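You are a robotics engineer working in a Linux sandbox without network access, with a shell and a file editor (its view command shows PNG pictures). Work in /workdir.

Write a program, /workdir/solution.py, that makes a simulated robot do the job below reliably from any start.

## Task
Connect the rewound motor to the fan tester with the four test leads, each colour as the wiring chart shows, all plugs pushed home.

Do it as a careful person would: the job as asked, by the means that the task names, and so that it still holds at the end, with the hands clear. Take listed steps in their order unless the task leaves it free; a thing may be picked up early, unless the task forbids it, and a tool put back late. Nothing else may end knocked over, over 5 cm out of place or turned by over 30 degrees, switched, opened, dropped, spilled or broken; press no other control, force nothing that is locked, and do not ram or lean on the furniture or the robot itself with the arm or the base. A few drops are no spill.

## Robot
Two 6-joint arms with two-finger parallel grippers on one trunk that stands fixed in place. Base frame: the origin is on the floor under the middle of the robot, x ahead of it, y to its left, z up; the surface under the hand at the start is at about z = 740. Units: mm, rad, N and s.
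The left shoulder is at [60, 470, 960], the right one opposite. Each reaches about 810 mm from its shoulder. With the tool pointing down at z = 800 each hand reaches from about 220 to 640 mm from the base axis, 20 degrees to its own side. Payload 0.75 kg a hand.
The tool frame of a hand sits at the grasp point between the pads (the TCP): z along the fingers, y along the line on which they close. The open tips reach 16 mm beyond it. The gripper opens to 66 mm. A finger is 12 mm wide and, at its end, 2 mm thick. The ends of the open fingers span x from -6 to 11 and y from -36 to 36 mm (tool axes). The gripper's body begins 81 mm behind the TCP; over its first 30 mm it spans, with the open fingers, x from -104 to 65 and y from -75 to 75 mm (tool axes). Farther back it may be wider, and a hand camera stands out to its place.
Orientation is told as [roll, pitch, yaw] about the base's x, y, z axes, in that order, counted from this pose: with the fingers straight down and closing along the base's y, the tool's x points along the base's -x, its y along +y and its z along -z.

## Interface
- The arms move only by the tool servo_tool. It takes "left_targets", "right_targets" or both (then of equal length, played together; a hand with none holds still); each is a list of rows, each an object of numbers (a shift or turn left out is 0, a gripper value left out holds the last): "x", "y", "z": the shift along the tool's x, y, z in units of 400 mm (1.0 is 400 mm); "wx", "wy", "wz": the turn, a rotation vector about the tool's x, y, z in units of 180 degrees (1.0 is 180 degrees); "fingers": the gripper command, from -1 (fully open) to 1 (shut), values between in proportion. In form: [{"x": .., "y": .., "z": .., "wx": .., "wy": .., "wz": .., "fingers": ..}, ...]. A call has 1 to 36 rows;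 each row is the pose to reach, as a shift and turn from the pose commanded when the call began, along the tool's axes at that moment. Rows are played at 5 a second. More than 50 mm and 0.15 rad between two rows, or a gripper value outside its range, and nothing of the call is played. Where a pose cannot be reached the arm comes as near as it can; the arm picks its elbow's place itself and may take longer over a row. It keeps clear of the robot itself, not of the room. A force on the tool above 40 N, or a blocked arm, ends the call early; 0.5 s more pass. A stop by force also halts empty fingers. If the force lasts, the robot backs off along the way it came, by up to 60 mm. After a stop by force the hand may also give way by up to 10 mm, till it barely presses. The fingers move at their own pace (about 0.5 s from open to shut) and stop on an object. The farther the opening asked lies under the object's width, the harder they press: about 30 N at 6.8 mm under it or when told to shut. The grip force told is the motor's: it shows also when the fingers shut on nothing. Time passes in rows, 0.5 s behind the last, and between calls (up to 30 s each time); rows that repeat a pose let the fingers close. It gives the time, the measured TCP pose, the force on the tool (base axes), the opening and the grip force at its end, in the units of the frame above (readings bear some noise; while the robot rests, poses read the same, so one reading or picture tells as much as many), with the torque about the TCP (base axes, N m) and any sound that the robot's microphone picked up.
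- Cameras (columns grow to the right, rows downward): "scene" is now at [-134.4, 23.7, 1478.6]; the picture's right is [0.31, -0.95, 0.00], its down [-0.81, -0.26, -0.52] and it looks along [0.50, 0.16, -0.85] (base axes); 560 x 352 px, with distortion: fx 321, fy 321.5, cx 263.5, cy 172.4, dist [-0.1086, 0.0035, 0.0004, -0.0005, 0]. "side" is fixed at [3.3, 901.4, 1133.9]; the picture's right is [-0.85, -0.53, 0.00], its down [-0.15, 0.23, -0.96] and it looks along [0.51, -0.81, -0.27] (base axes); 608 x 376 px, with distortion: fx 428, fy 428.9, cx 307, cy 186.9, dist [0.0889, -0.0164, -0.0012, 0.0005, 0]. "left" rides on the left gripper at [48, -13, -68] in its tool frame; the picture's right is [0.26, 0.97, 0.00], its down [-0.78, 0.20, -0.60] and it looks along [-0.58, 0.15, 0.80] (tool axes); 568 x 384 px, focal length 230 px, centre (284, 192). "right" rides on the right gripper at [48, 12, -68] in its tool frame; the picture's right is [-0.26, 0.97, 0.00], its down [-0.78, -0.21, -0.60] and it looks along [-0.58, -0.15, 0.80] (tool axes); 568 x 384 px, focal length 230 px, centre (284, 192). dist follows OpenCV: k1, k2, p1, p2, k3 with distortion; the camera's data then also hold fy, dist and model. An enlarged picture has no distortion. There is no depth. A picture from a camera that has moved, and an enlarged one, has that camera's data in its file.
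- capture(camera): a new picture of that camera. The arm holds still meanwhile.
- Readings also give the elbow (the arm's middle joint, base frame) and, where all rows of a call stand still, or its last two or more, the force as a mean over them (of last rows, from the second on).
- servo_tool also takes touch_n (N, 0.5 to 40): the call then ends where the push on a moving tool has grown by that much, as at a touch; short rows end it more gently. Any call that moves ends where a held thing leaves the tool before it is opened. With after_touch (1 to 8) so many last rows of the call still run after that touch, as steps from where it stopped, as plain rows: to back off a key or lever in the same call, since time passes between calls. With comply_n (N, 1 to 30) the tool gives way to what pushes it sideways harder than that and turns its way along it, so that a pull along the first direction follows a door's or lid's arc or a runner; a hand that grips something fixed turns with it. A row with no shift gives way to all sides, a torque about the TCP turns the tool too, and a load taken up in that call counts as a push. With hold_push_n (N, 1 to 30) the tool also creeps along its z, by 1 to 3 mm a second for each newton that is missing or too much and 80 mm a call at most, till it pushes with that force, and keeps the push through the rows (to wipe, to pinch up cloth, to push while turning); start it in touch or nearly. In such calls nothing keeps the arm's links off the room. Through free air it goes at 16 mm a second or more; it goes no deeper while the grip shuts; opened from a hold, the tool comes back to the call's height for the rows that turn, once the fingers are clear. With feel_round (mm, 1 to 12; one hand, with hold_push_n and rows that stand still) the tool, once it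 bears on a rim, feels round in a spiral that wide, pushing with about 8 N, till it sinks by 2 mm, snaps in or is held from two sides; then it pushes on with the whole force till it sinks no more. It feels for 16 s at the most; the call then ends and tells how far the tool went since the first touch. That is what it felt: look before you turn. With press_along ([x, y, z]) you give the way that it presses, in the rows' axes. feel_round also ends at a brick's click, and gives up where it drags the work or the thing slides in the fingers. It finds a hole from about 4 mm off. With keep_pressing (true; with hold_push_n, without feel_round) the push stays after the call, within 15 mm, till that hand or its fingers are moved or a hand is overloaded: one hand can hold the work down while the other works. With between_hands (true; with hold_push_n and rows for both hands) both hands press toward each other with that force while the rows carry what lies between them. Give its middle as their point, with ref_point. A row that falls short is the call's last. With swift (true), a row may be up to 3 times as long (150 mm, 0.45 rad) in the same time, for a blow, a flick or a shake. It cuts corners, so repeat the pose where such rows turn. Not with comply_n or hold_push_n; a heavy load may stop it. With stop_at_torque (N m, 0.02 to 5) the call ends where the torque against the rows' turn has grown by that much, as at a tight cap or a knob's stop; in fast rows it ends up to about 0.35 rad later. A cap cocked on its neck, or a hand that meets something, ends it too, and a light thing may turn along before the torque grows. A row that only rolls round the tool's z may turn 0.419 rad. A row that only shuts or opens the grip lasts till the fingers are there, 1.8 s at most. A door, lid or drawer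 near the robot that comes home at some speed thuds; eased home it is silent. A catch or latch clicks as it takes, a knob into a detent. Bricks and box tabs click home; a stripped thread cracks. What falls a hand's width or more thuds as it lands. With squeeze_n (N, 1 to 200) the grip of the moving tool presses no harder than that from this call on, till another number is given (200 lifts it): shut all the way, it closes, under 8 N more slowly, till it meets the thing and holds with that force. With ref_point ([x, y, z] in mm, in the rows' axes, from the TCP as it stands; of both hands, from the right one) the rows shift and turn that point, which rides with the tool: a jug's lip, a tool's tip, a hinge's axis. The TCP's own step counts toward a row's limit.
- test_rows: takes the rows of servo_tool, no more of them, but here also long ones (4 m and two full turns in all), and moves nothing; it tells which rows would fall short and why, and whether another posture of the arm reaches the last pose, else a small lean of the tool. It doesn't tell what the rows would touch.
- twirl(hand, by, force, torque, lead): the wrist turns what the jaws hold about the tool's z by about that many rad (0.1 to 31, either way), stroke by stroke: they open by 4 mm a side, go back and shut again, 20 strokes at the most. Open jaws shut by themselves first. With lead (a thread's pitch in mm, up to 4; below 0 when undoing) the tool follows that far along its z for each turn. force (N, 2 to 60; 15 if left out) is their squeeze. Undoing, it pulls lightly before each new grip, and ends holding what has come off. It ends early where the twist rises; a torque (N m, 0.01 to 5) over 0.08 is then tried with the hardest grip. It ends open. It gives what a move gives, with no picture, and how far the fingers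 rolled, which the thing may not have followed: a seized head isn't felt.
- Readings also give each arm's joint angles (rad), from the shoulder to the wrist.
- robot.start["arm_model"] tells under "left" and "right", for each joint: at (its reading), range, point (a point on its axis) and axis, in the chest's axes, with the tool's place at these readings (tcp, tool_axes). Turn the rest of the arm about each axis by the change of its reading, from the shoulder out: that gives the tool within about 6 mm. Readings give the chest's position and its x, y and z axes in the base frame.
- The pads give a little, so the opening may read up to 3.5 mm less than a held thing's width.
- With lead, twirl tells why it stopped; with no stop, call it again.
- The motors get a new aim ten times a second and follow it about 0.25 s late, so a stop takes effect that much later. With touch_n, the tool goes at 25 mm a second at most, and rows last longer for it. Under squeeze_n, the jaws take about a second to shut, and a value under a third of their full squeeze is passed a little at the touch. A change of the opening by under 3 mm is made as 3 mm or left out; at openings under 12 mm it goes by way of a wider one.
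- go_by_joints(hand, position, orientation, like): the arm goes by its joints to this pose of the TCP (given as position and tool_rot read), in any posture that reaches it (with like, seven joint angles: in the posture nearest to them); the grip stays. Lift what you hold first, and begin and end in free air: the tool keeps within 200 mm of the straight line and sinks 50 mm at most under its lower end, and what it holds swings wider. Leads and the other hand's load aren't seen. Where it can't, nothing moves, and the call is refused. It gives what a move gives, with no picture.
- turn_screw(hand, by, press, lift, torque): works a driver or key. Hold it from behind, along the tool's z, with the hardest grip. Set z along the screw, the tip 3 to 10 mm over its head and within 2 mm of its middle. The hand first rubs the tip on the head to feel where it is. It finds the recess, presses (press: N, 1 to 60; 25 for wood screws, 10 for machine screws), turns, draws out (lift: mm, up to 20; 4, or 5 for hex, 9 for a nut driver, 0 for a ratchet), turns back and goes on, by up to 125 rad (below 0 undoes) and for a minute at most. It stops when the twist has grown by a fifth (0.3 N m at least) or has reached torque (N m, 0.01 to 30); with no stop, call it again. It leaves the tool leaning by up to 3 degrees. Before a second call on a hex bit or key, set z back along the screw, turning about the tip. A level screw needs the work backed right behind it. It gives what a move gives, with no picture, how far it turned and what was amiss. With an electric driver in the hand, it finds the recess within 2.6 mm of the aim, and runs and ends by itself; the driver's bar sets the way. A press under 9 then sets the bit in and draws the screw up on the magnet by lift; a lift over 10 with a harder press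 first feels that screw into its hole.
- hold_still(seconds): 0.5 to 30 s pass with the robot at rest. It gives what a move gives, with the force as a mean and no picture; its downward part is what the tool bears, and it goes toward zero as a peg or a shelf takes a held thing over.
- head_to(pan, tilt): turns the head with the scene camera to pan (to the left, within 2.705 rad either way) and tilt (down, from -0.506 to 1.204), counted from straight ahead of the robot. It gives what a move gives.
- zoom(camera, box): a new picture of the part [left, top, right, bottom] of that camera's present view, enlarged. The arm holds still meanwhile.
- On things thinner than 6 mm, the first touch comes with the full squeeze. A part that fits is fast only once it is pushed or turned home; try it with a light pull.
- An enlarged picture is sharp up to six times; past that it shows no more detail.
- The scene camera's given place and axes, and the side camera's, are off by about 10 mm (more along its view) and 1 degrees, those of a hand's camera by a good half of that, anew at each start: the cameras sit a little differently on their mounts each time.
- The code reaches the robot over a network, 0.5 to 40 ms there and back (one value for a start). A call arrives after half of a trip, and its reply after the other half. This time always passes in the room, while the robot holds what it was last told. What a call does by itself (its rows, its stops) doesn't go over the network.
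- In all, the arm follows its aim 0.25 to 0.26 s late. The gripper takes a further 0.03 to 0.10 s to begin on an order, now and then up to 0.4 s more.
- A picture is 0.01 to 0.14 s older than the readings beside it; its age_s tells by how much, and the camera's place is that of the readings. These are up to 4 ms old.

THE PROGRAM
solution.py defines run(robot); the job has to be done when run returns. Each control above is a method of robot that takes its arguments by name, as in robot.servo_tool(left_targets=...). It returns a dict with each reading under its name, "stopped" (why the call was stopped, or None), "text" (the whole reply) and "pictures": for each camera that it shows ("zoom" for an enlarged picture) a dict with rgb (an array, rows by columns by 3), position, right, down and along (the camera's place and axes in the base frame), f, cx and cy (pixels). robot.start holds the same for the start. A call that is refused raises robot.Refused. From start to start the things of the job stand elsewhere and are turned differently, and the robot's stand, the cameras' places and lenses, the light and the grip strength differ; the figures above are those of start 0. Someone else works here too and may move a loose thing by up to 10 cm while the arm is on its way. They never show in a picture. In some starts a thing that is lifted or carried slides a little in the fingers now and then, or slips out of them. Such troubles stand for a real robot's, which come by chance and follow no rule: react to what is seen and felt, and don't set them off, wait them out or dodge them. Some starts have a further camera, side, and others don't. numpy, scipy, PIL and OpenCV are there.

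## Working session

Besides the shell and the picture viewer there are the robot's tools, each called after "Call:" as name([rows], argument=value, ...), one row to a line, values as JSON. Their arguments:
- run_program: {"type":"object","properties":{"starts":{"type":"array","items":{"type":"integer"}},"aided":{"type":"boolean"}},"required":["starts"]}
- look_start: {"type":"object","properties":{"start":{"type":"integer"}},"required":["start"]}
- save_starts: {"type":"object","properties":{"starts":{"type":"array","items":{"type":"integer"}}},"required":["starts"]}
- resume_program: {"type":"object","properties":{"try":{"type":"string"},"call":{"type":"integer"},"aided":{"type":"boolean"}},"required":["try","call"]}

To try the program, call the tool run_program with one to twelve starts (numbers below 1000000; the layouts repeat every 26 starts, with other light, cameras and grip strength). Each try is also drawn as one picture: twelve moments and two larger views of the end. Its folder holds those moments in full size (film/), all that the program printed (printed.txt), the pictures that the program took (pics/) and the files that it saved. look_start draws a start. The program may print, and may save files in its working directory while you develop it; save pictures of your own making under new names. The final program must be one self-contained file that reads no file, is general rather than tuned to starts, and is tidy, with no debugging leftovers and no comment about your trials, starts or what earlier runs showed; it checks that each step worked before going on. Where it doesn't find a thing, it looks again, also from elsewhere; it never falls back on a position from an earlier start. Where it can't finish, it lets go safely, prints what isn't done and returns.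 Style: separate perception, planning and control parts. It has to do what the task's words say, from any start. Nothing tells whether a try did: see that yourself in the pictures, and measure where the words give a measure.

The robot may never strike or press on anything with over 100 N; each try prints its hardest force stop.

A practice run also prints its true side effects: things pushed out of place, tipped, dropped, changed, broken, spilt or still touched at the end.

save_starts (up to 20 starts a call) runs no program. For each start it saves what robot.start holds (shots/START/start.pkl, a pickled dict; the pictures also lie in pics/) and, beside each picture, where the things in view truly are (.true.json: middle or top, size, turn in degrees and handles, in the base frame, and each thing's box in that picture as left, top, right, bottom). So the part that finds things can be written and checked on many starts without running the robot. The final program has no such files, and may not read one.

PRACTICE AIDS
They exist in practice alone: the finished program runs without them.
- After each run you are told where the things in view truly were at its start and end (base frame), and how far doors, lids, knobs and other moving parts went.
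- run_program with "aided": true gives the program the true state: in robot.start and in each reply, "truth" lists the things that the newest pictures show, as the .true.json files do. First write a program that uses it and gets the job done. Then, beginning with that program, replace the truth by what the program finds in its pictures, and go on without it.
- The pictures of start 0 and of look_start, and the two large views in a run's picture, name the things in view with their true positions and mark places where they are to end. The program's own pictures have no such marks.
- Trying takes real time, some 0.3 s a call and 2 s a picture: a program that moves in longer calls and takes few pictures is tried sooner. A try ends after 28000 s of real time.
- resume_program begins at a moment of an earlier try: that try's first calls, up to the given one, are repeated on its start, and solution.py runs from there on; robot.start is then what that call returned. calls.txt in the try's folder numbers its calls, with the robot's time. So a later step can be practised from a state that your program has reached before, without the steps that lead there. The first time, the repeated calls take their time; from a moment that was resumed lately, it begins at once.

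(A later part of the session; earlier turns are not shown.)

View /workdir/dev/v/m_scene0.png

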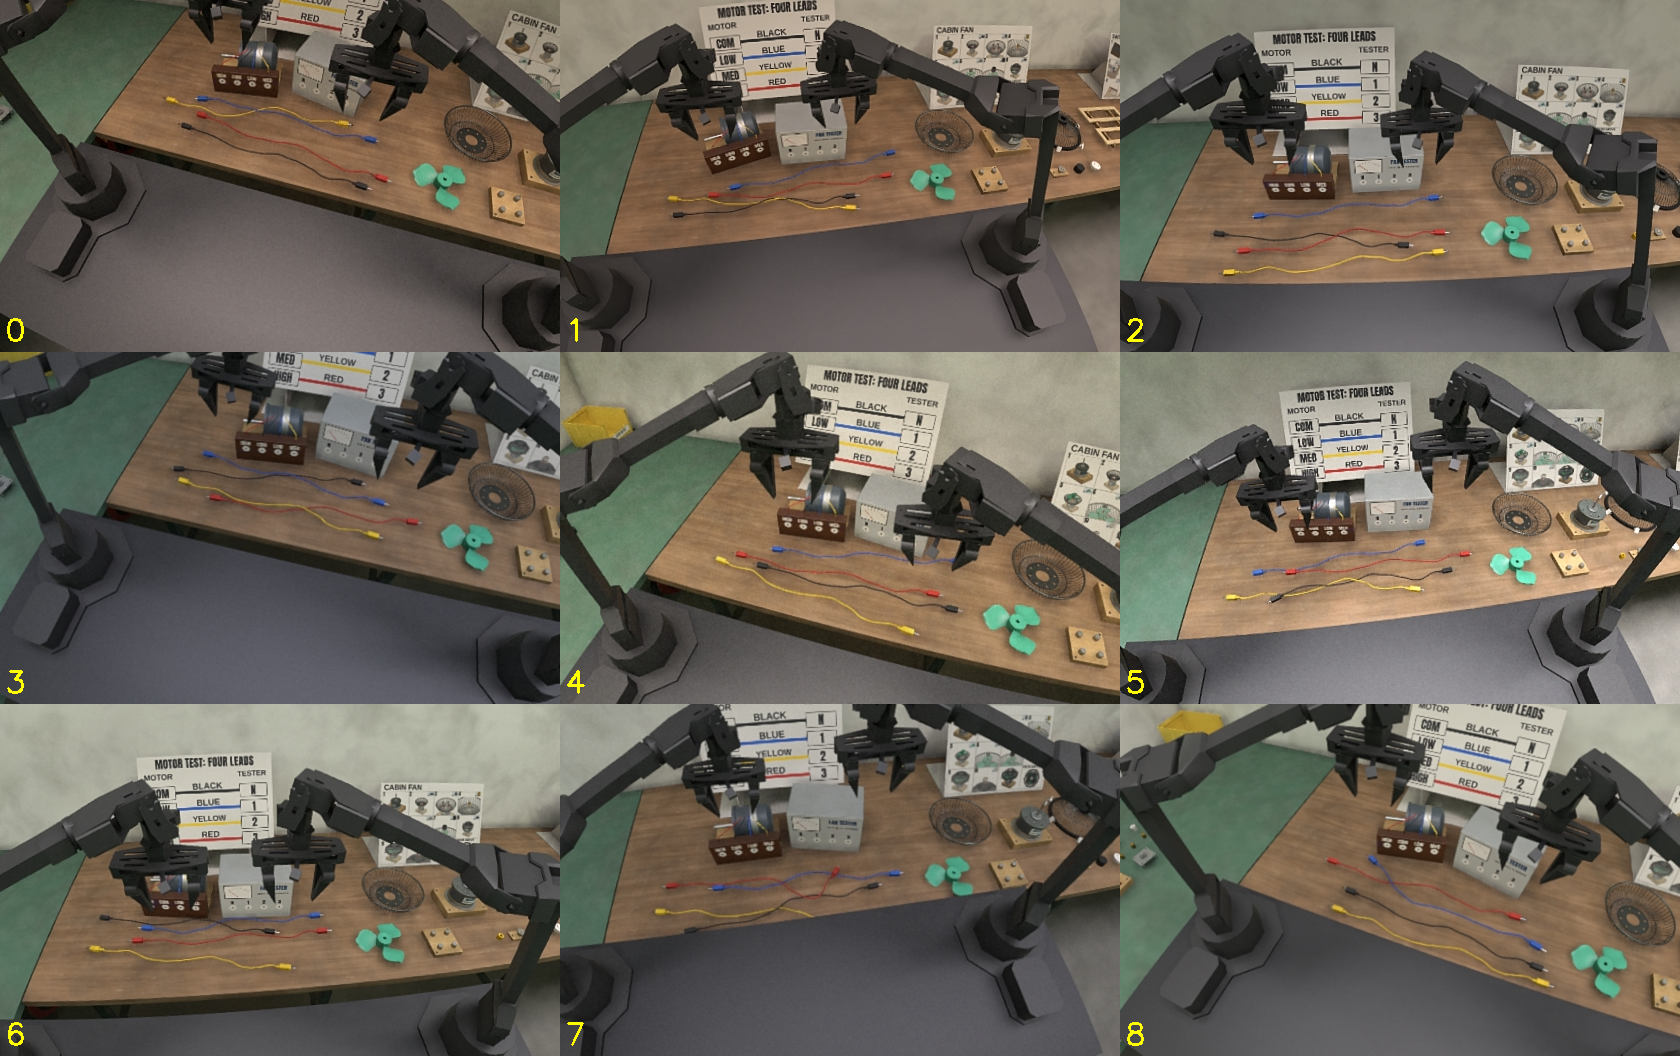

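View /workdir/dev/v/m_scene1.png

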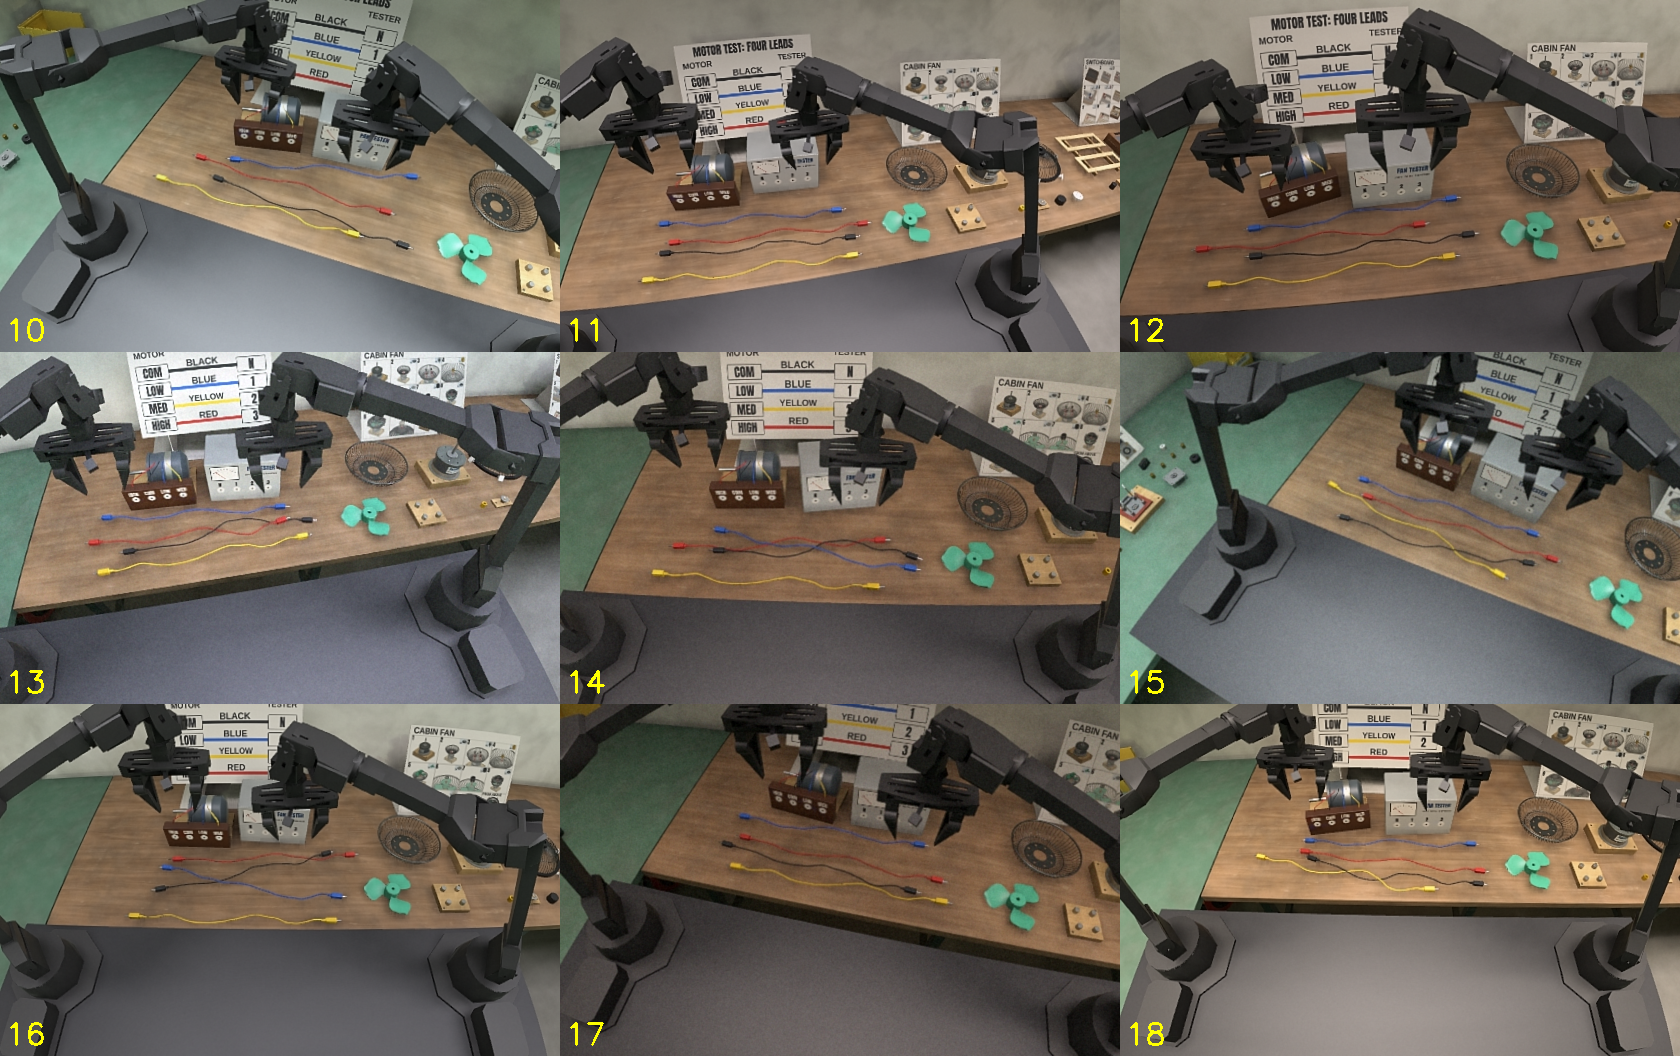

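```bash
cd /workdir; python3 -c "
import cv2, pickle, numpy as np, json
ims=[]
for s in range(20):
    d=pickle.load(open(f'shots/{s}/start.pkl','rb'))
    im=d['pictures']['left']['rgb'][::-1,::-1,::-1].copy()
    cv2.putText(im,str(s),(5,340),0,1,(0,255,255),2)
    ims.append(im)
cv2.imwrite(f'dev/v/m_left.png',np.vstack([np.hstack(ims[i*3:i*3+3]) for i in range(3)]))
for s in range(20):
    d=pickle.load(open(f'shots/{s}/start.pkl','rb'))
    print(s, list(d['pictures']), [ (c, p['f'], p['rgb'].shape[:2]) for c,p in d['pictures'].items()])
"
```

```text
0 ['scene', 'right', 'left', 'side'] [('scene', 321.0, (352, 560)), ('right', 230.0, (384, 568)), ('left', 230.0, (384, 568)), ('side', 428.0, (376, 608))]
1 ['scene', 'right', 'left', 'side'] [('scene', 295.3, (352, 560)), ('right', 230.0, (384, 568)), ('left', 230.0, (384, 568)), ('side', 494.6, (376, 608))]
2 ['scene', 'right', 'left', 'side'] [('scene', 321.2, (352, 560)), ('right', 230.0, (384, 568)), ('left', 230.0, (384, 568)), ('side', 394.7, (376, 608))]
3 ['scene', 'right', 'left', 'side'] [('scene', 334.4, (352, 560)), ('right', 230.0, (384, 568)), ('left', 230.0, (384, 568)), ('side', 395.9, (376, 608))]
4 ['scene', 'right', 'left', 'side'] [('scene', 344.3, (352, 560)), ('right', 230.0, (384, 568)), ('left', 230.0, (384, 568)), ('side', 342.3, (376, 608))]
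5 ['scene', 'right', 'left', 'side'] [('scene', 298.6, (352, 560)), ('right', 230.0, (384, 568)), ('left', 230.0, (384, 568)), ('side', 492.8, (376, 608))]
6 ['scene', 'right', 'left', 'side'] [('scene', 323.7, (352, 560)), ('right', 230.0, (384, 568)), ('left', 230.0, (384, 568)), ('side', 434.5, (376, 608))]
7 ['scene', 'right', 'left', 'side'] [('scene', 307.0, (352, 560)), ('right', 230.0, (384, 568)), ('left', 230.0, (384, 568)), ('side', 342.5, (376, 608))]
8 ['scene', 'right', 'left', 'side'] [('scene', 334.5, (352, 560)), ('right', 230.0, (384, 568)), ('left', 230.0, (384, 568)), ('side', 451.8, (376, 608))]
9 ['scene', 'right', 'left', 'side'] [('scene', 300.3, (352, 560)), ('right', 230.0, (384, 568)), ('left', 230.0, (384, 568)), ('side', 431.1, (376, 608))]
10 ['scene', 'right', 'left', 'side'] [('scene', 326.5, (352, 560)), ('right', 230.0, (384, 568)), ('left', 230.0, (384, 568)), ('side', 406.3, (376, 608))]
11 ['scene', 'right', 'left', 'side'] [('scene', 303.9, (352, 560)), ('right', 230.0, (384, 568)), ('left', 230.0, (384, 568)), ('side', 389.7, (376, 608))]
12 ['scene', 'right', 'left', 'side'] [('scene', 351.3, (352, 560)), ('right', 230.0, (384, 568)), ('left', 230.0, (384, 568)), ('side', 344.6, (376, 608))]
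13 ['scene', 'right', 'left', 'side'] [('scene', 325.7, (352, 560)), ('right', 230.0, (384, 568)), ('left', 230.0, (384, 568)), ('side', 408.2, (376, 608))]
14 ['scene', 'right', 'left', 'side'] [('scene', 340.0, (352, 560)), ('right', 230.0, (384, 568)), ('left', 230.0, (384, 568)), ('side', 391.8, (376, 608))]
15 ['scene', 'right', 'left', 'side'] [('scene', 321.0, (352, 560)), ('right', 230.0, (384, 568)), ('left', 230.0, (384, 568)), ('side', 340.9, (376, 608))]
16 ['scene', 'right', 'left', 'side'] [('scene', 304.0, (352, 560)), ('right', 230.0, (384, 568)), ('left', 230.0, (384, 568)), ('side', 380.0, (376, 608))]
17 ['scene', 'right', 'left', 'side'] [('scene', 340.9, (352, 560)), ('right', 230.0, (384, 568)), ('left', 230.0, (384, 568)), ('side', 427.0, (376, 608))]
18 ['scene', 'right', 'left', 'side'] [('scene', 302.2, (352, 560)), ('right', 230.0, (384, 568)), ('left', 230.0, (384, 568)), ('side', 494.6, (376, 608))]
19 ['scene', 'right', 'left', 'side'] [('scene', 306.9, (352, 560)), ('right', 230.0, (384, 568)), ('left', 230.0, (384, 568)), ('side', 346.4, (376, 608))]
```

View /workdir/dev/v/m_left.png

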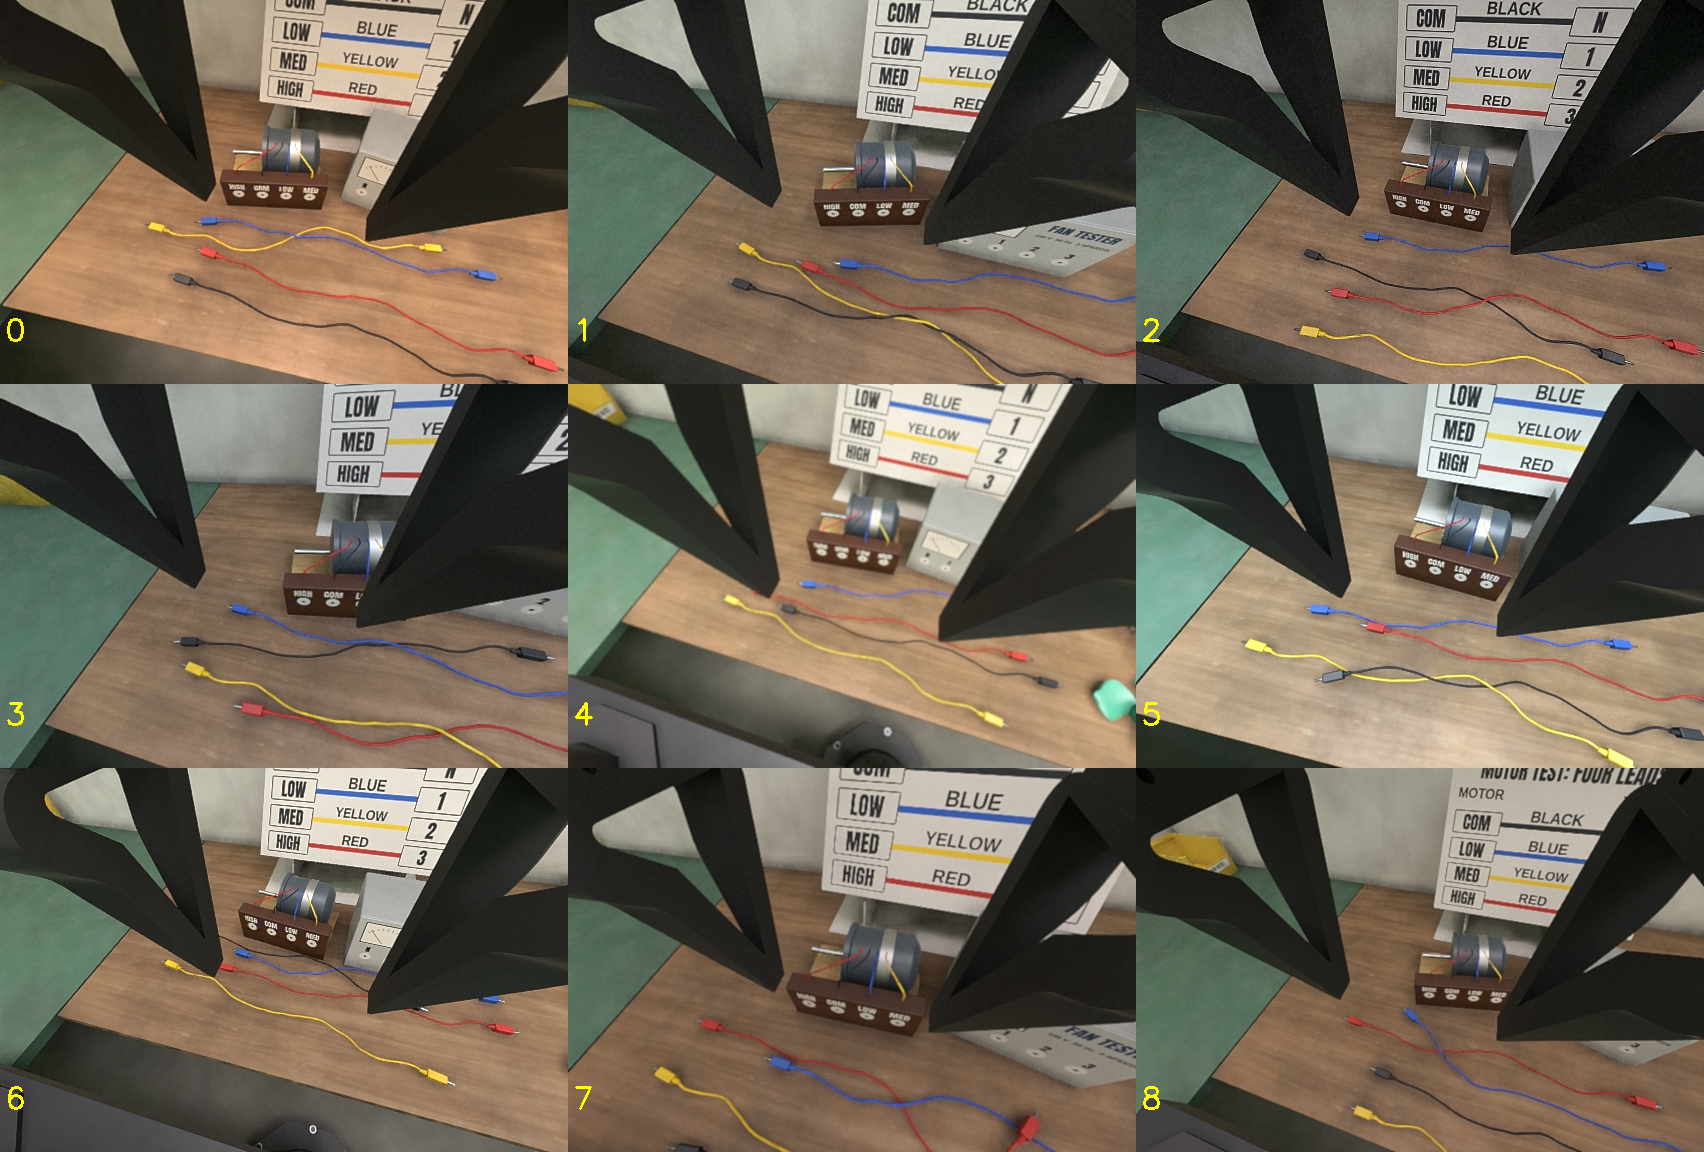

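```bash
cd /workdir; cat > dev/base.py <<'EOF'
import numpy as np, cv2, time, pickle, json
from scipy.spatial.transform import Rotation as Rot
R0=np.diag([-1.,1.,-1.])
def rpy2R(r): return Rot.from_euler('xyz',r).as_matrix()@R0
def R2rpy(R): return Rot.from_matrix(R@R0).as_euler('xyz')
def project(p,P):
    d=np.asarray(P,float)-p['position']
    x,y,z=d@p['right'],d@p['down'],d@p['along']
    u,v=x/z,y/z
    if p.get('dist') is not None:
        k1,k2,p1,p2,k3=p['dist']; r2=u*u+v*v; g=1+k1*r2+k2*r2*r2+k3*r2**3
        u,v=u*g+2*p1*u*v+p2*(r2+2*u*u), v*g+p1*(r2+2*v*v)+2*p2*u*v
    return np.stack([p['cx']+p['f']*u,p['cy']+p.get('fy',p['f'])*v],-1)
class Arm:
    def __init__(s,robot,side):
        s.robot=robot; s.side=side; s.read(robot.start); s.cp=s.p.copy(); s.cR=s.R.copy()
    def read(s,r):
        s.r=r; s.p=np.array(r[s.side+'_position'],float); s.R=rpy2R(r[s.side+'_tool_rot'])
    def rows(s,p,R,step=40,astep=0.12,n=None,**kw):
        d=s.cR.T@(np.asarray(p,float)-s.cp); w=Rot.from_matrix(s.cR.T@R).as_rotvec()
        n=n or max(1,int(np.ceil(max(np.linalg.norm(d)/step,np.linalg.norm(w)/astep))))
        return [dict(zip(['x','y','z','wx','wy','wz'],map(float,np.r_[d/400,w/np.pi]*(i+1)/n)),**kw) for i in range(n)]
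    def go(s,p,R=None,fingers=None,step=40,astep=0.12,hold=0,**opt):
        R=s.cR if R is None else R
        rows=s.rows(p,R,step,astep,**({} if fingers is None else {'fingers':fingers}))
        rows+= [rows[-1]]*hold
        r=s.robot.servo_tool(**{s.side+'_targets':rows},**opt)
        s.cp=np.array(p,float); s.cR=R; s.read(r)
        print(s.side,'go',np.round(p,1),np.round(R2rpy(R),3),'->',s.p,r[s.side+'_tool_rot'],'F',r[s.side+'_contact_force'],'w',r[s.side+'_grip_width'],r['stopped'],list(r['pictures']),'t',r['clock'])
        return r
def zoom_at(robot,cam,view,P,mag=6):
    u,v=project(view,P); h,w=view['rgb'].shape[:2]
    bw,bh=w/mag,h/mag
    l=min(max(u-bw/2,0),w-bw); t=min(max(v-bh/2,0),h-bh)
    r=robot.zoom(camera=cam,box=[int(l),int(t),int(l+bw),int(t+bh)])
    return r['pictures']['zoom']
def truth(r,name): return [t for t in (r['truth']['things'] if isinstance(r['truth'],dict) else r['truth']) if t['name']==name]
EOF
cat dev/base.py > solution.py; cat >> solution.py <<'EOF'
def run(robot):
    print(dir(robot))
    print(robot.start['truth'])
    L=Arm(robot,'left'); Rr=Arm(robot,'right')
    r=L.go([330,450,1050],rpy2R([0,0,0])); print(r['text']); print(r.keys())
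    r=Rr.go([330,-300,1050],rpy2R([0,0,0]))
    r=robot.head_to(pan=0.15,tilt=0.85); print(r['text'])
    r=robot.capture(camera='scene'); v=r['pictures']['scene']; print(r['text']); print(r['truth'])
    z=zoom_at(robot,'scene',v,[540,290,790],5); print({k:x for k,x in z.items() if k!='rgb'},z['rgb'].shape)
    zoom_at(robot,'scene',v,[560,40,810],4)
    zoom_at(robot,'scene',v,[780,150,950],2.5)
    r=robot.zoom(camera='scene',box=[200,100,260,160]); print(r['text']); z=r['pictures']['zoom']; print({k:x for k,x in z.items() if k!='rgb'},z['rgb'].shape)
    r=robot.zoom(camera='scene',box=[100,100,400,160]); print(r['text']); z=r['pictures']['zoom']; print({k:x for k,x in z.items() if k!='rgb'},z['rgb'].shape)
    r=robot.zoom(camera='scene',box=[0,0,560,352]); print(r['text']); z=r['pictures']['zoom']; print({k:x for k,x in z.items() if k!='rgb'},z['rgb'].shape)
    L.go([420,300,850],rpy2R([0,-0.5,0]))
    v=robot.capture(camera='left')['pictures']['left']
    zoom_at(robot,'left',v,[540,290,790],3)
    L.go([362,409,800],rpy2R([0,0,0]))
    v=robot.capture(camera='left')['pictures']['left']
    zoom_at(robot,'left',v,[362,409,746],3)
    v=robot.capture(camera='side')['pictures']['side']
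    zoom_at(robot,'side',v,[362,409,880],2)
    Rr.go([420,50,850],rpy2R([0,-0.5,0]))
    v=robot.capture(camera='right')['pictures']['right']
    zoom_at(robot,'right',v,[560,50,790],3)
    r=Rr.go([420,50,850],rpy2R([0,-0.5,0]),fingers=0.6,hold=4); print(r['text'])
    v=robot.capture(camera='right')['pictures']['right']
EOF
```

```text
(no output)
```

Call:
run_program(starts=[0], aided=true)

```text
start 0: the program ran to its end; ended at 13 s after 23 calls; force stops 0; side effects: none; picture: runs/002_start0/film.png
truly, at the start (base frame, mm): yellow test lead middle [472.0, 235.0, 743.0]; yellow test plug middle [443.0, 498.0, 746.0], turned -48.0 degrees; yellow test plug middle [505.0, -28.0, 746.0], turned -42.0 degrees; black test lead middle [337.0, 149.0, 743.0]; black test plug middle [362.0, 409.0, 746.0], turned -102.0 degrees; black test plug middle [313.0, -109.0, 746.0], turned -33.0 degrees; red test lead middle [381.0, 112.0, 743.0]; red test plug middle [415.0, 383.0, 746.0], turned -129.0 degrees; red test plug middle [351.0, -158.0, 746.0], turned -26.0 degrees; blue test lead middle [478.0, 146.0, 743.0]; blue test plug middle [476.0, 406.0, 746.0], turned 172.0 degrees; blue test plug middle [471.0, -114.0, 746.0], turned 7.0 degrees; rewound motor middle [608.0, 296.0, 805.0], turned -82.0 degrees; cabin fan rotor middle [387.0, -324.0, 754.0], turned -50.0 degrees; fan tester middle [626.0, 34.0, 815.0], turned -104.0 degrees
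truly, at the end (base frame, mm): yellow test lead middle [472.0, 235.0, 743.0]; yellow test plug middle [443.0, 498.0, 746.0], turned -48.0 degrees; yellow test plug middle [505.0, -28.0, 746.0], turned -42.0 degrees; black test lead middle [337.0, 149.0, 743.0]; black test plug middle [362.0, 409.0, 746.0], turned -102.0 degrees; black test plug middle [313.0, -109.0, 746.0], turned -33.0 degrees; red test lead middle [381.0, 112.0, 743.0]; red test plug middle [415.0, 383.0, 746.0], turned -129.0 degrees; red test plug middle [351.0, -158.0, 746.0], turned -26.0 degrees; blue test lead middle [478.0, 146.0, 743.0]; blue test plug middle [476.0, 406.0, 746.0], turned 172.0 degrees; blue test plug middle [471.0, -114.0, 746.0], turned 7.0 degrees; fan tester middle [626.0, 34.0, 815.0], turned -104.0 degrees; rewound motor middle [608.0, 296.0, 805.0], turned -82.0 degrees; cabin fan rotor middle [387.0, -324.0, 754.0], turned -50.0 degrees; wiring chart middle [829.0, 150.0, 928.0], turned -90.0 degrees
 array([-119.9,   13.3, 1492.5]), 'right': array([ 0.15  , -0.9887,  0.    ]), 'down': array([-0.7427, -0.1127, -0.6601]), 'along': array([ 0.6526,  0.099 , -0.7512]), 'f': 1576.4, 'cx': 567.1, 'cy': 271.9, 'age_s': 0.052} (350, 560, 3)
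5.77 times; it has an f, cx and cy of its own
{'position': array([-119.9,   13.3, 1492.5]), 'right': array([ 0.15  , -0.9887,  0.    ]), 'down': array([-0.7427, -0.1127, -0.6601]), 'along': array([ 0.6526,  0.099 , -0.7512]), 'f': 1852.0, 'cx': 475.0, 'cy': 421.5, 'age_s': 0.035} (350, 560, 3)
1.81 times; it has an f, cx and cy of its own
{'position': array([-119.9,   13.3, 1492.5]), 'right': array([ 0.15  , -0.9887,  0.    ]), 'down': array([-0.7427, -0.1127, -0.6601]), 'along': array([ 0.6526,  0.099 , -0.7512]), 'f': 580.3, 'cx': 306.3, 'cy': 254.0, 'age_s': 0.035} (350, 560, 3)
0.82 times; it has an f, cx and cy of its own
{'position': array([-119.9,   13.3, 1492.5]), 'right': array([ 0.15  , -0.9887,  0.    ]), 'down': array([-0.7427, -0.1127, -0.6601]), 'along': array([ 0.6527,  0.099 , -0.7512]), 'f': 263.5, 'cx': 258.7, 'cy': 171.2, 'age_s': 0.022} (350, 560, 3)
left go [420 300 850] [ 0.  -0.5  0. ] -> [419.2 301.2 855.7] [-0.01, -0.501, 0.014] F [0.6, 0.3, 2.0] w 66.0 None [] t 6.8
left go [362 409 800] [0. 0. 0.] -> [362.3 407.1 801.2] [-0.007, -0.009, -0.003] F [-5.3, 0.5, 2.4] w 66.0 None [] t 8.3
right go [420  50 850] [ 0.  -0.5  0. ] -> [420.5  51.2 850.3] [0.004, -0.497, -0.004] F [-7.8, -14.0, 1.2] w 66.0 None [] t 11.3
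right go [420  50 850] [ 0.  -0.5  0. ] -> [420.7  51.5 850.2] [0.003, -0.497, 0.0] F [-0.8, -0.6, 1.4] w 13.2 None [] t 13.3
clock: 13.3
left_position: [362.5, 407.3, 800.8]
left_tool_rot: [-0.007, -0.007, -0.003]
left_contact_force: [-4.6, 0.6, 2.1]
left_mean force: [-4.24, 0.56, 1.18]
left_wrist_torque: [0.01, -0.23, -0.05]
left_grip_width: 66.0
left_grip_force: 0.1
left_joint angles: [0.201, 0.227, 0.0, 2.264, 0.009, 0.644, 0.19]
left_elbow: [183.2, 445.0, 1239.1]
right_position: [420.7, 51.5, 850.2]
right_tool_rot: [0.003, -0.497, 0.0]
right_contact_force: [-0.8, -0.6, 1.4]
right_mean force: [-1.84, -3.2, 1.43]
right_wrist_torque: [-0.16, 0.15, -0.12]
right_grip_width: 13.2
right_grip_force: 0.0
right_joint angles: [1.1, 1.023, 0.0, 0.681, -0.466, 1.23, 1.21]
right_elbow: [190.1, -214.1, 1064.9]
right joints allow a turn about the tool's z of: [1.745, -4.189]
chest position: [-0.0, 0.0, 960.0]
chest axes: [[1.0, 0.0, 0.0], [0.0, 1.0, 0.0], [0.0, 0.0, 1.0]]
head pan, tilt: [0.15, 0.85]
```

```bash
cd /workdir; ls -R runs/002_start0; head -c 5000 runs/002_start0/printed.txt | cut -c1-700; cat runs/002_start0/calls.txt | cut -c1-200
```

```text
runs/002_start0:
calls.txt
film
film.png
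pics
printed.txt
solution.py

runs/002_start0/film:
00_0s.png
01_0s.png
02_5s.png
03_5s.png
04_5s.png
05_5s.png
06_11s.png
07_11s.png
08_11s.png
09_11s.png
10_13s.png
11_13s.png

runs/002_start0/pics:
000_left.json
000_left.png
000_right.json
000_right.png
000_scene.json
000_scene.png
000_side.json
000_side.png
004_scene.json
004_scene.png
005_zoom.json
005_zoom.png
006_zoom.json
006_zoom.png
007_zoom.json
007_zoom.png
008_zoom.json
008_zoom.png
009_zoom.json
009_zoom.png
010_zoom.json
010_zoom.png
012_left.json
012_left.png
013_zoom.json
013_zoom.png
015_left.json
015_left.png
016_zoom.json
016_zoom.png
017_side.json
017_side.png
018_zoom.json
018_zoom.png
021_right.json
021_right.png
022_zoom.json
022_zoom.png
024_right.json
024_right.png
['Refused', '__class__', '__delattr__', '__dict__', '__dir__', '__doc__', '__eq__', '__firstlineno__', '__format__', '__ge__', '__getattr__', '__getattribute__', '__getstate__', '__gt__', '__hash__', '__init__', '__init_subclass__', '__le__', '__lt__', '__module__', '__ne__', '__new__', '__reduce__', '__reduce_ex__', '__repr__', '__setattr__', '__sizeof__', '__static_attributes__', '__str__', '__subclasshook__', '__weakref__', '_answer', '_n', 'start']
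[{'name': 'yellow test lead', 'centre': [472.0, 235.0, 743.0], 'corners': [[441.0, 473.0, 746.0], [503.0, -4.0, 746.0], [503.0, -4.0, 746.0], [441.0, 473.0, 746.0]], 'top_z': 746.0}, {'name': 'yellow test plug', 'centre': [443.0, 498.0, 746.0], 'size': [13.0, 13.0, 54.0], 'yaw': -48.0, 'tilt': 90, 'foot_top_z': [740.0, 753.0]}, {'name': 'yellow test plug', 'centre': [505.0, -28.0, 746.0], 'size': [13.0, 13.0, 54.0], 'yaw': -42.0, 'tilt': 90, 'foot_top_z': [740.0, 753.0]}, {'name': 'black test lead', 'centre': [337.0, 149.0, 743.0], 'corners': [[315.0, -84.0, 746.0], [315.0, -84.0, 746.0], [360.0, 384.0, 746.0], [360.0, 384.0, 746.0]], 'top_z': 746.0}, {'name': 'black test plug', 'centre': [3
left go [ 330  450 1050] [0. 0. 0.] -> [ 333.5  448.4 1049.7] [-0.002, 0.007, -0.002] F [6.8, -0.1, 2.8] w 66.0 None [] t 1.8
clock: 1.8
left_position: [333.5, 448.4, 1049.7]
left_tool_rot: [-0.002, 0.007, -0.002]
left_contact_force: [6.8, -0.1, 2.8]
left_wrist_torque: [0.01, 0.21, 0.02]
left_grip_width: 66.0
left_grip_force: 0.1
left_joint angles: [0.077, -0.274, 0.0, 1.895, 0.003, 1.527, 0.075]
left_elbow: [36.1, 472.0, 1265.1]
right_position: [285.9, -40.5, 1042.5]
right_tool_rot: [-0.014, 0.007, 0.003]
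right_contact_force: [2.9, 6.2, 3.7]
right_wrist_torque: [-0.18, 0.11, 0.02]
right_grip_width: 66.0
right_grip_force: 0.1
right_joint angles: [1.087, 0.48, 0.0, 0.944, 0.0, 1.731, 1.082]
right_elbow: [149.1, -301.2, 1199.0]
left joints allow a turn about the tool's z of: [2.967, -2.967]
chest position: [-0.0, 0.0, 960.0]
chest axes: [[1.0, 0.0, 0.0], [0.0, 1.0, 0.0], [0.0, 0.0, 1.0]]
head pan, tilt: [0.314, 1.019]
dict_keys(['stopped', 'text', 'clock', 'left_position', 'left_tool_rot', 'left_contact_force', 'left_wrist_torque', 'left_grip_width', 'left_grip_force', 'left_joint angles', 'left_elbow', 'right_position', 'right_tool_rot', 'right_contact_force', 'right_wrist_torque', 'right_grip_width', 'right_grip_force', 'right_joint angles', 'right_elbow', "left joints allow a turn about the tool's z of", 'chest position', 'chest axes', 'head pan, tilt', 'truth', 'pictures'])
right go [ 330 -300 1050] [0. 0. 0.] -> [ 330.5 -300.  1046.4] [0.004, 0.014, -0.005] F [5.2, 3.6, 3.5] w 66.0 None [] t 3.7
clock: 4.8
left_position: [333.3, 448.5, 1049.2]
left_tool_rot: [-0.004, 0.007, -0.002]
left_contact_force: [4.4, -1.3, 1.8]
left_wrist_torque: [0.07, 0.19, -0.01]
left_grip_width: 66.0
left_grip_force: 0.0
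left_joint angles: [0.077, -0.274, 0.0, 1.899, 0.003, 1.525, 0.073]
left_elbow: [36.1, 472.0, 1265.1]
right_position: [330.2, -300.2, 1046.7]
right_tool_rot: [0.005, 0.012, 0.0]
right_contact_force: [6.6, 4.6, 2.2]
right_wrist_torque: [-0.15, 0.13, -0.02]
right_grip_width: 66.0
right_grip_force: 0.1
right_joint angles: [0.553, -0.127, 0.0, 1.761, 0.012, 1.515, 0.553]
right_elbow: [78.0, -459.2, 1265.1]
chest position: [-0.0, 0.0, 960.0]
chest axes: [[1.0, 0.0, 0.0], [0.0, 
1 1.8 s servo_tool
2 3.7 s servo_tool
3 4.8 s head_to
4 4.8 s capture
5 4.8 s zoom
6 4.8 s zoom
7 4.8 s zoom
8 4.9 s zoom
9 4.9 s zoom
10 4.9 s zoom
11 6.8 s servo_tool
12 6.8 s capture
13 6.8 s zoom
14 8.3 s servo_tool
15 8.4 s capture
16 8.4 s zoom
17 8.4 s capture
18 8.4 s zoom
19 11.3 s servo_tool
20 11.3 s capture
21 11.4 s zoom
22 13.3 s servo_tool
23 13.3 s capture
```

```bash
cd /workdir; cat > dev/mont.py <<'EOF'
import sys, cv2, numpy as np, glob, os
def mont(files,out,cols=3,size=(568,384),flip=False):
    ims=[]
    for f in files:
        im=cv2.imread(f) if isinstance(f,str) else f
        if flip: im=im[::-1,::-1].copy()
        s=min(size[0]/im.shape[1],size[1]/im.shape[0])
        if abs(s-1)>0.03 or s<1: im=cv2.resize(im,(int(im.shape[1]*s),int(im.shape[0]*s)),interpolation=cv2.INTER_AREA)
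        c=np.zeros((size[1],size[0],3),np.uint8); c[:im.shape[0],:im.shape[1]]=im[:size[1],:size[0]]
        if isinstance(f,str): cv2.putText(c,os.path.basename(f)[:-4],(3,size[1]-6),0,0.5,(0,255,255),1)
        ims.append(c)
    while len(ims)%cols: ims.append(np.zeros_like(ims[0]))
    cv2.imwrite(out,np.vstack([np.hstack(ims[i:i+cols]) for i in range(0,len(ims),cols)]))
if __name__=='__main__':
    run=sys.argv[1]; nums=sys.argv[2].split(',')
    d=glob.glob(f'/workdir/runs/{run}*')[0]
    files=[]
    for n in nums: files+=sorted(glob.glob(f'{d}/pics/{int(n):03d}_*.png'))
    cols=int(sys.argv[3]) if len(sys.argv)>3 else 3
    sc=float(sys.argv[4]) if len(sys.argv)>4 else 1
    mont(files,'/workdir/dev/v/m.png',cols,(int(568*sc),int(384*sc)))
EOF
python3 dev/mont.py 002 4,5,6,7,12,13,15,16,18,21,22,24
```

```text
(no output)
```

View /workdir/dev/v/m.png

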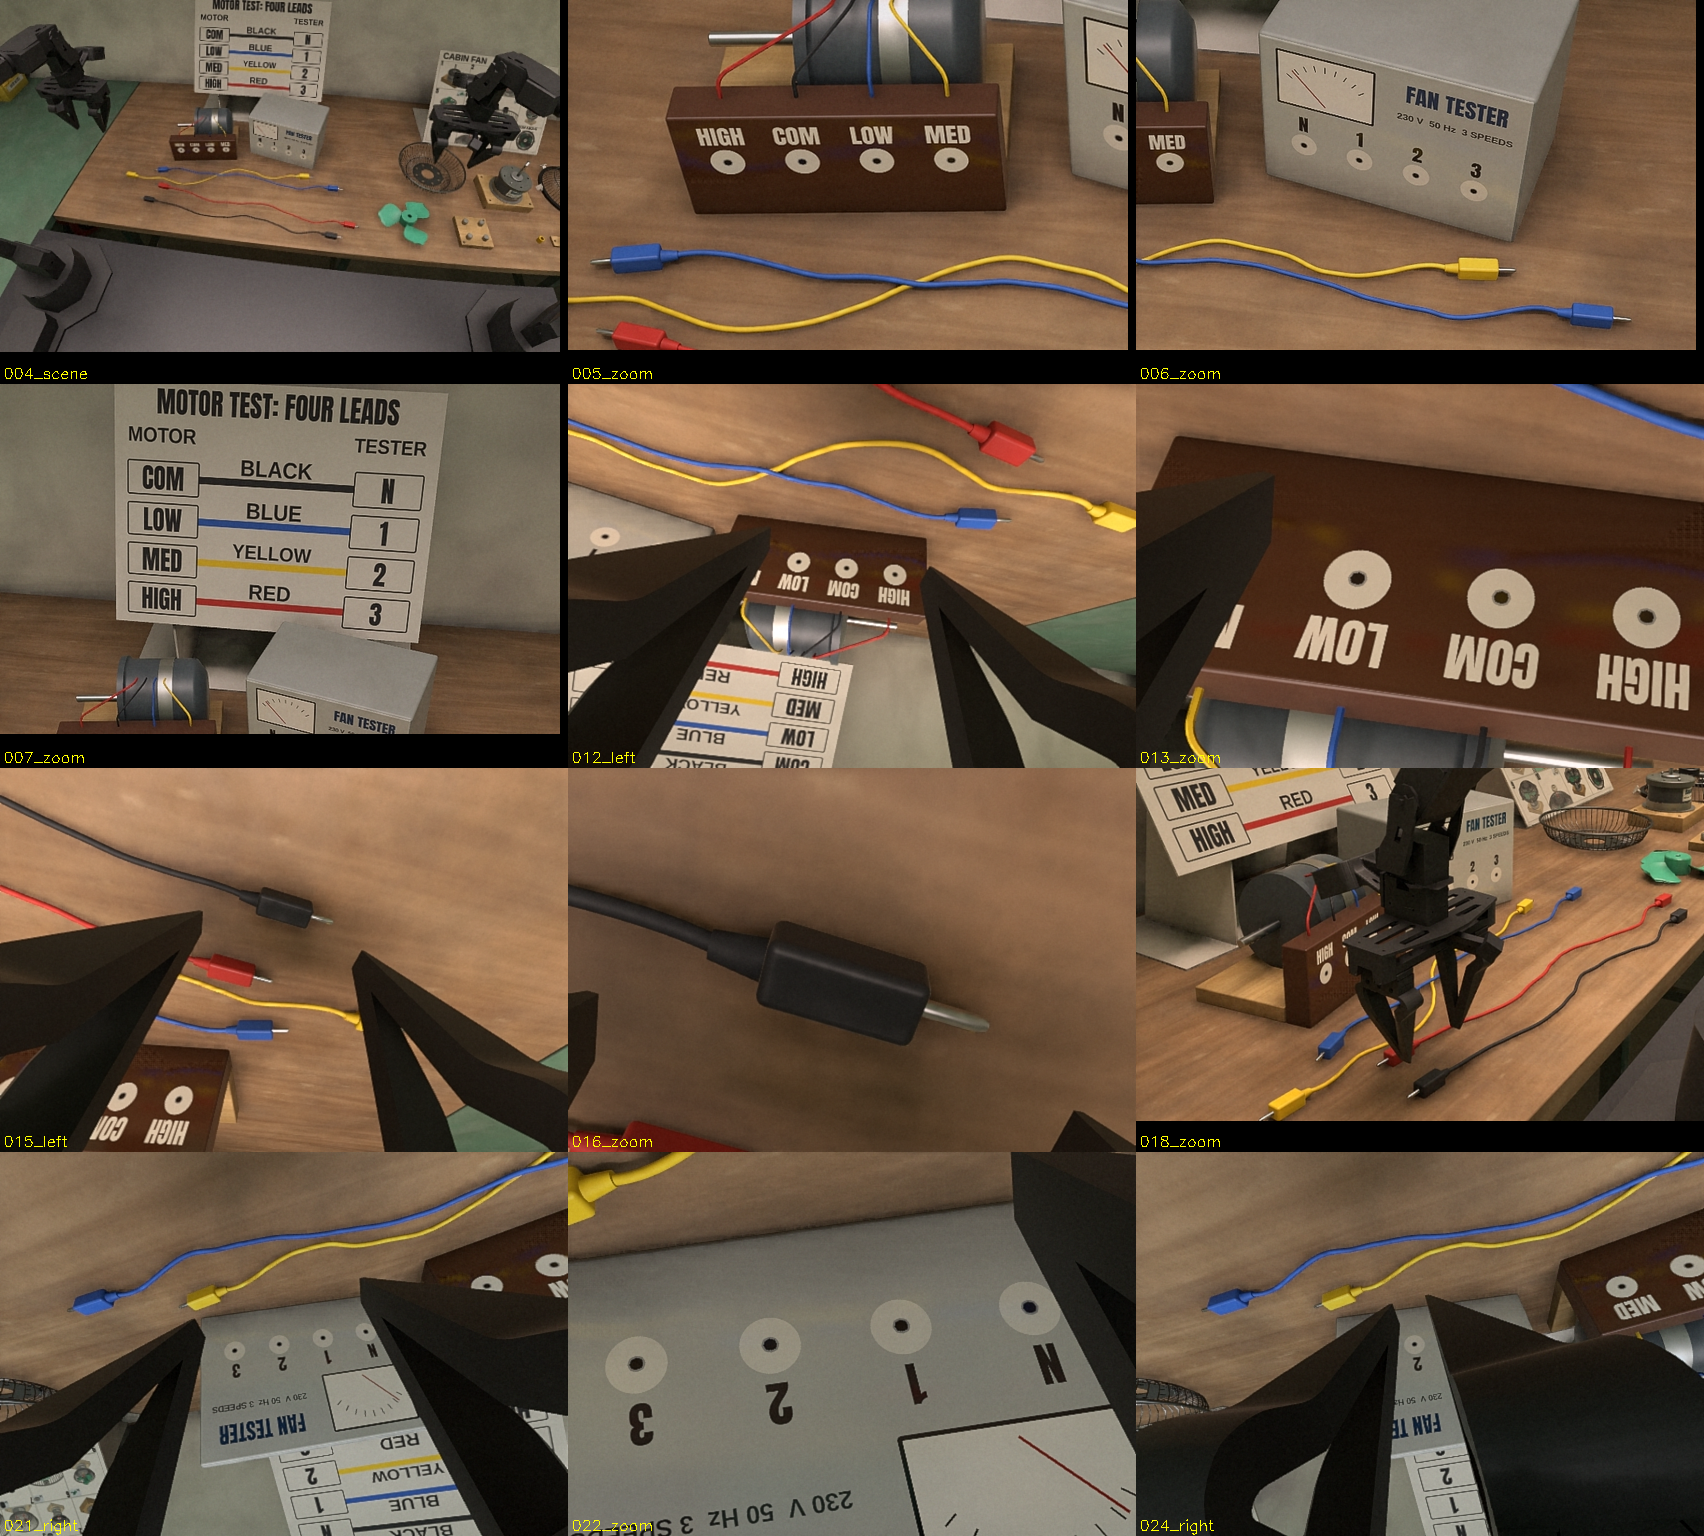

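```bash
cd /workdir; cat > dev/io_.py <<'EOF'
import json, cv2, glob, numpy as np, pickle
def load(run,n):
    d=run if '/' in str(run) else sorted(glob.glob(f'/workdir/runs/{run}*'))[0]
    f=glob.glob(f'{d}/pics/{int(n):03d}_*.png')[0]
    return loadf(f)
def loadf(f):
    p=json.load(open(f[:-4]+'.json'))
    for k in ['position','right','down','along','dist']:
        if k in p: p[k]=np.array(p[k],float)
    p['rgb']=cv2.imread(f)[:,:,::-1].copy()
    return p
def start(s): return pickle.load(open(f'/workdir/shots/{s}/start.pkl','rb'))
def things(s):
    th={}
    for f in glob.glob(f'/workdir/shots/{s}/pics/*.true.json'):
        for t in json.load(open(f))['things']: th[(t['name'],tuple(t['centre']))]=t
    return list(th.values())
def save(name,rgb,scale=1):
    if scale!=1: rgb=cv2.resize(rgb,None,fx=scale,fy=scale,interpolation=cv2.INTER_CUBIC)
    cv2.imwrite(f'/workdir/dev/v/{name}.png',rgb[:,:,::-1] if rgb.ndim==3 else rgb)
EOF
cd dev; python3 -c "
from io_ import *; from base import *
for s in range(6):
    d=start(s)
    for h in ['left','right']:
        p=d['pictures'][h]; R=rpy2R(d[h+'_tool_rot'])
        print(s,h,np.round(R.T@(p['position']-d[h+'_position']),1),np.round(R.T@p['right'],3),np.round(R.T@p['down'],3),np.round(R.T@p['along'],3))
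a=load('002',5)['rgb']; b=load('002',6)['rgb']
save('t',np.vstack([a,b]),2)
p=load('002',4)
def ray(p,u,v):
    x=cv2.undistortPoints(np.array([[[u,v]]],float),np.array([[p['f'],0,p['cx']],[0,p.get('fy',p['f']),p['cy']],[0,0,1]]),p.get('dist'))[0,0]
    return p['right']*x[0]+p['down']*x[1]+p['along']
for u,v in [(112,236),(300,260),(500,277)]:
    r=ray(p,u,v); print(p['position']+r*(833-p['position'][2])/r[2])
for u,v in [(55,217),(300,250),(550,272)]:
    r=ray(p,u,v); print(p['position']+r*(740-p['position'][2])/r[2])
"
```

```text
0 left [ 48.1 -12.6 -67. ] [ 0.256  0.967 -0.002] [-0.776  0.204 -0.597] [-0.577  0.154  0.802]
0 right [ 47.3  11.5 -68.1] [-0.255  0.967 -0.002] [-0.776 -0.206 -0.596] [-0.577 -0.151  0.803]
1 left [ 48.2 -13.  -67.2] [0.258 0.966 0.   ] [-0.774  0.207 -0.598] [-0.578  0.154  0.801]
1 right [ 47.   12.  -67.8] [-0.253  0.968 -0.002] [-0.775 -0.204 -0.598] [-0.579 -0.15   0.802]
2 left [ 47.9 -12.9 -67.3] [0.257 0.966 0.001] [-0.775  0.207 -0.597] [-0.577  0.153  0.802]
2 right [ 47.   12.5 -68. ] [-0.256  0.967  0.001] [-0.775 -0.204 -0.598] [-0.578 -0.154  0.801]
3 left [ 47.1 -12.7 -66.9] [0.256 0.967 0.   ] [-0.775  0.206 -0.598] [-0.578  0.153  0.802]
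3 right [ 47.8  13.4 -68.1] [-0.256  0.967  0.001] [-0.775 -0.205 -0.597] [-0.577 -0.154  0.802]
4 left [ 46.8 -12.5 -67.2] [0.257 0.967 0.002] [-0.775  0.207 -0.597] [-0.578  0.151  0.802]
4 right [ 48.1  13.5 -68.3] [-0.257  0.967  0.   ] [-0.775 -0.205 -0.598] [-0.578 -0.154  0.802]
5 left [ 47.  -13.3 -67.3] [ 0.257  0.967 -0.001] [-0.775  0.205 -0.597] [-0.577  0.154  0.802]
5 right [ 48.3  14.1 -67.3] [-0.256  0.967 -0.001] [-0.776 -0.206 -0.596] [-0.576 -0.152  0.803]
[199.1350574  427.76978234 833.        ]
[209.25740888 -18.90230552 833.        ]
[ 221.62666648 -478.77457177  833.        ]
[271.99599142 687.4807835  740.        ]
[283.81267644 -21.15623449 740.        ]
[ 295.90350831 -710.42119828  740.        ]
```

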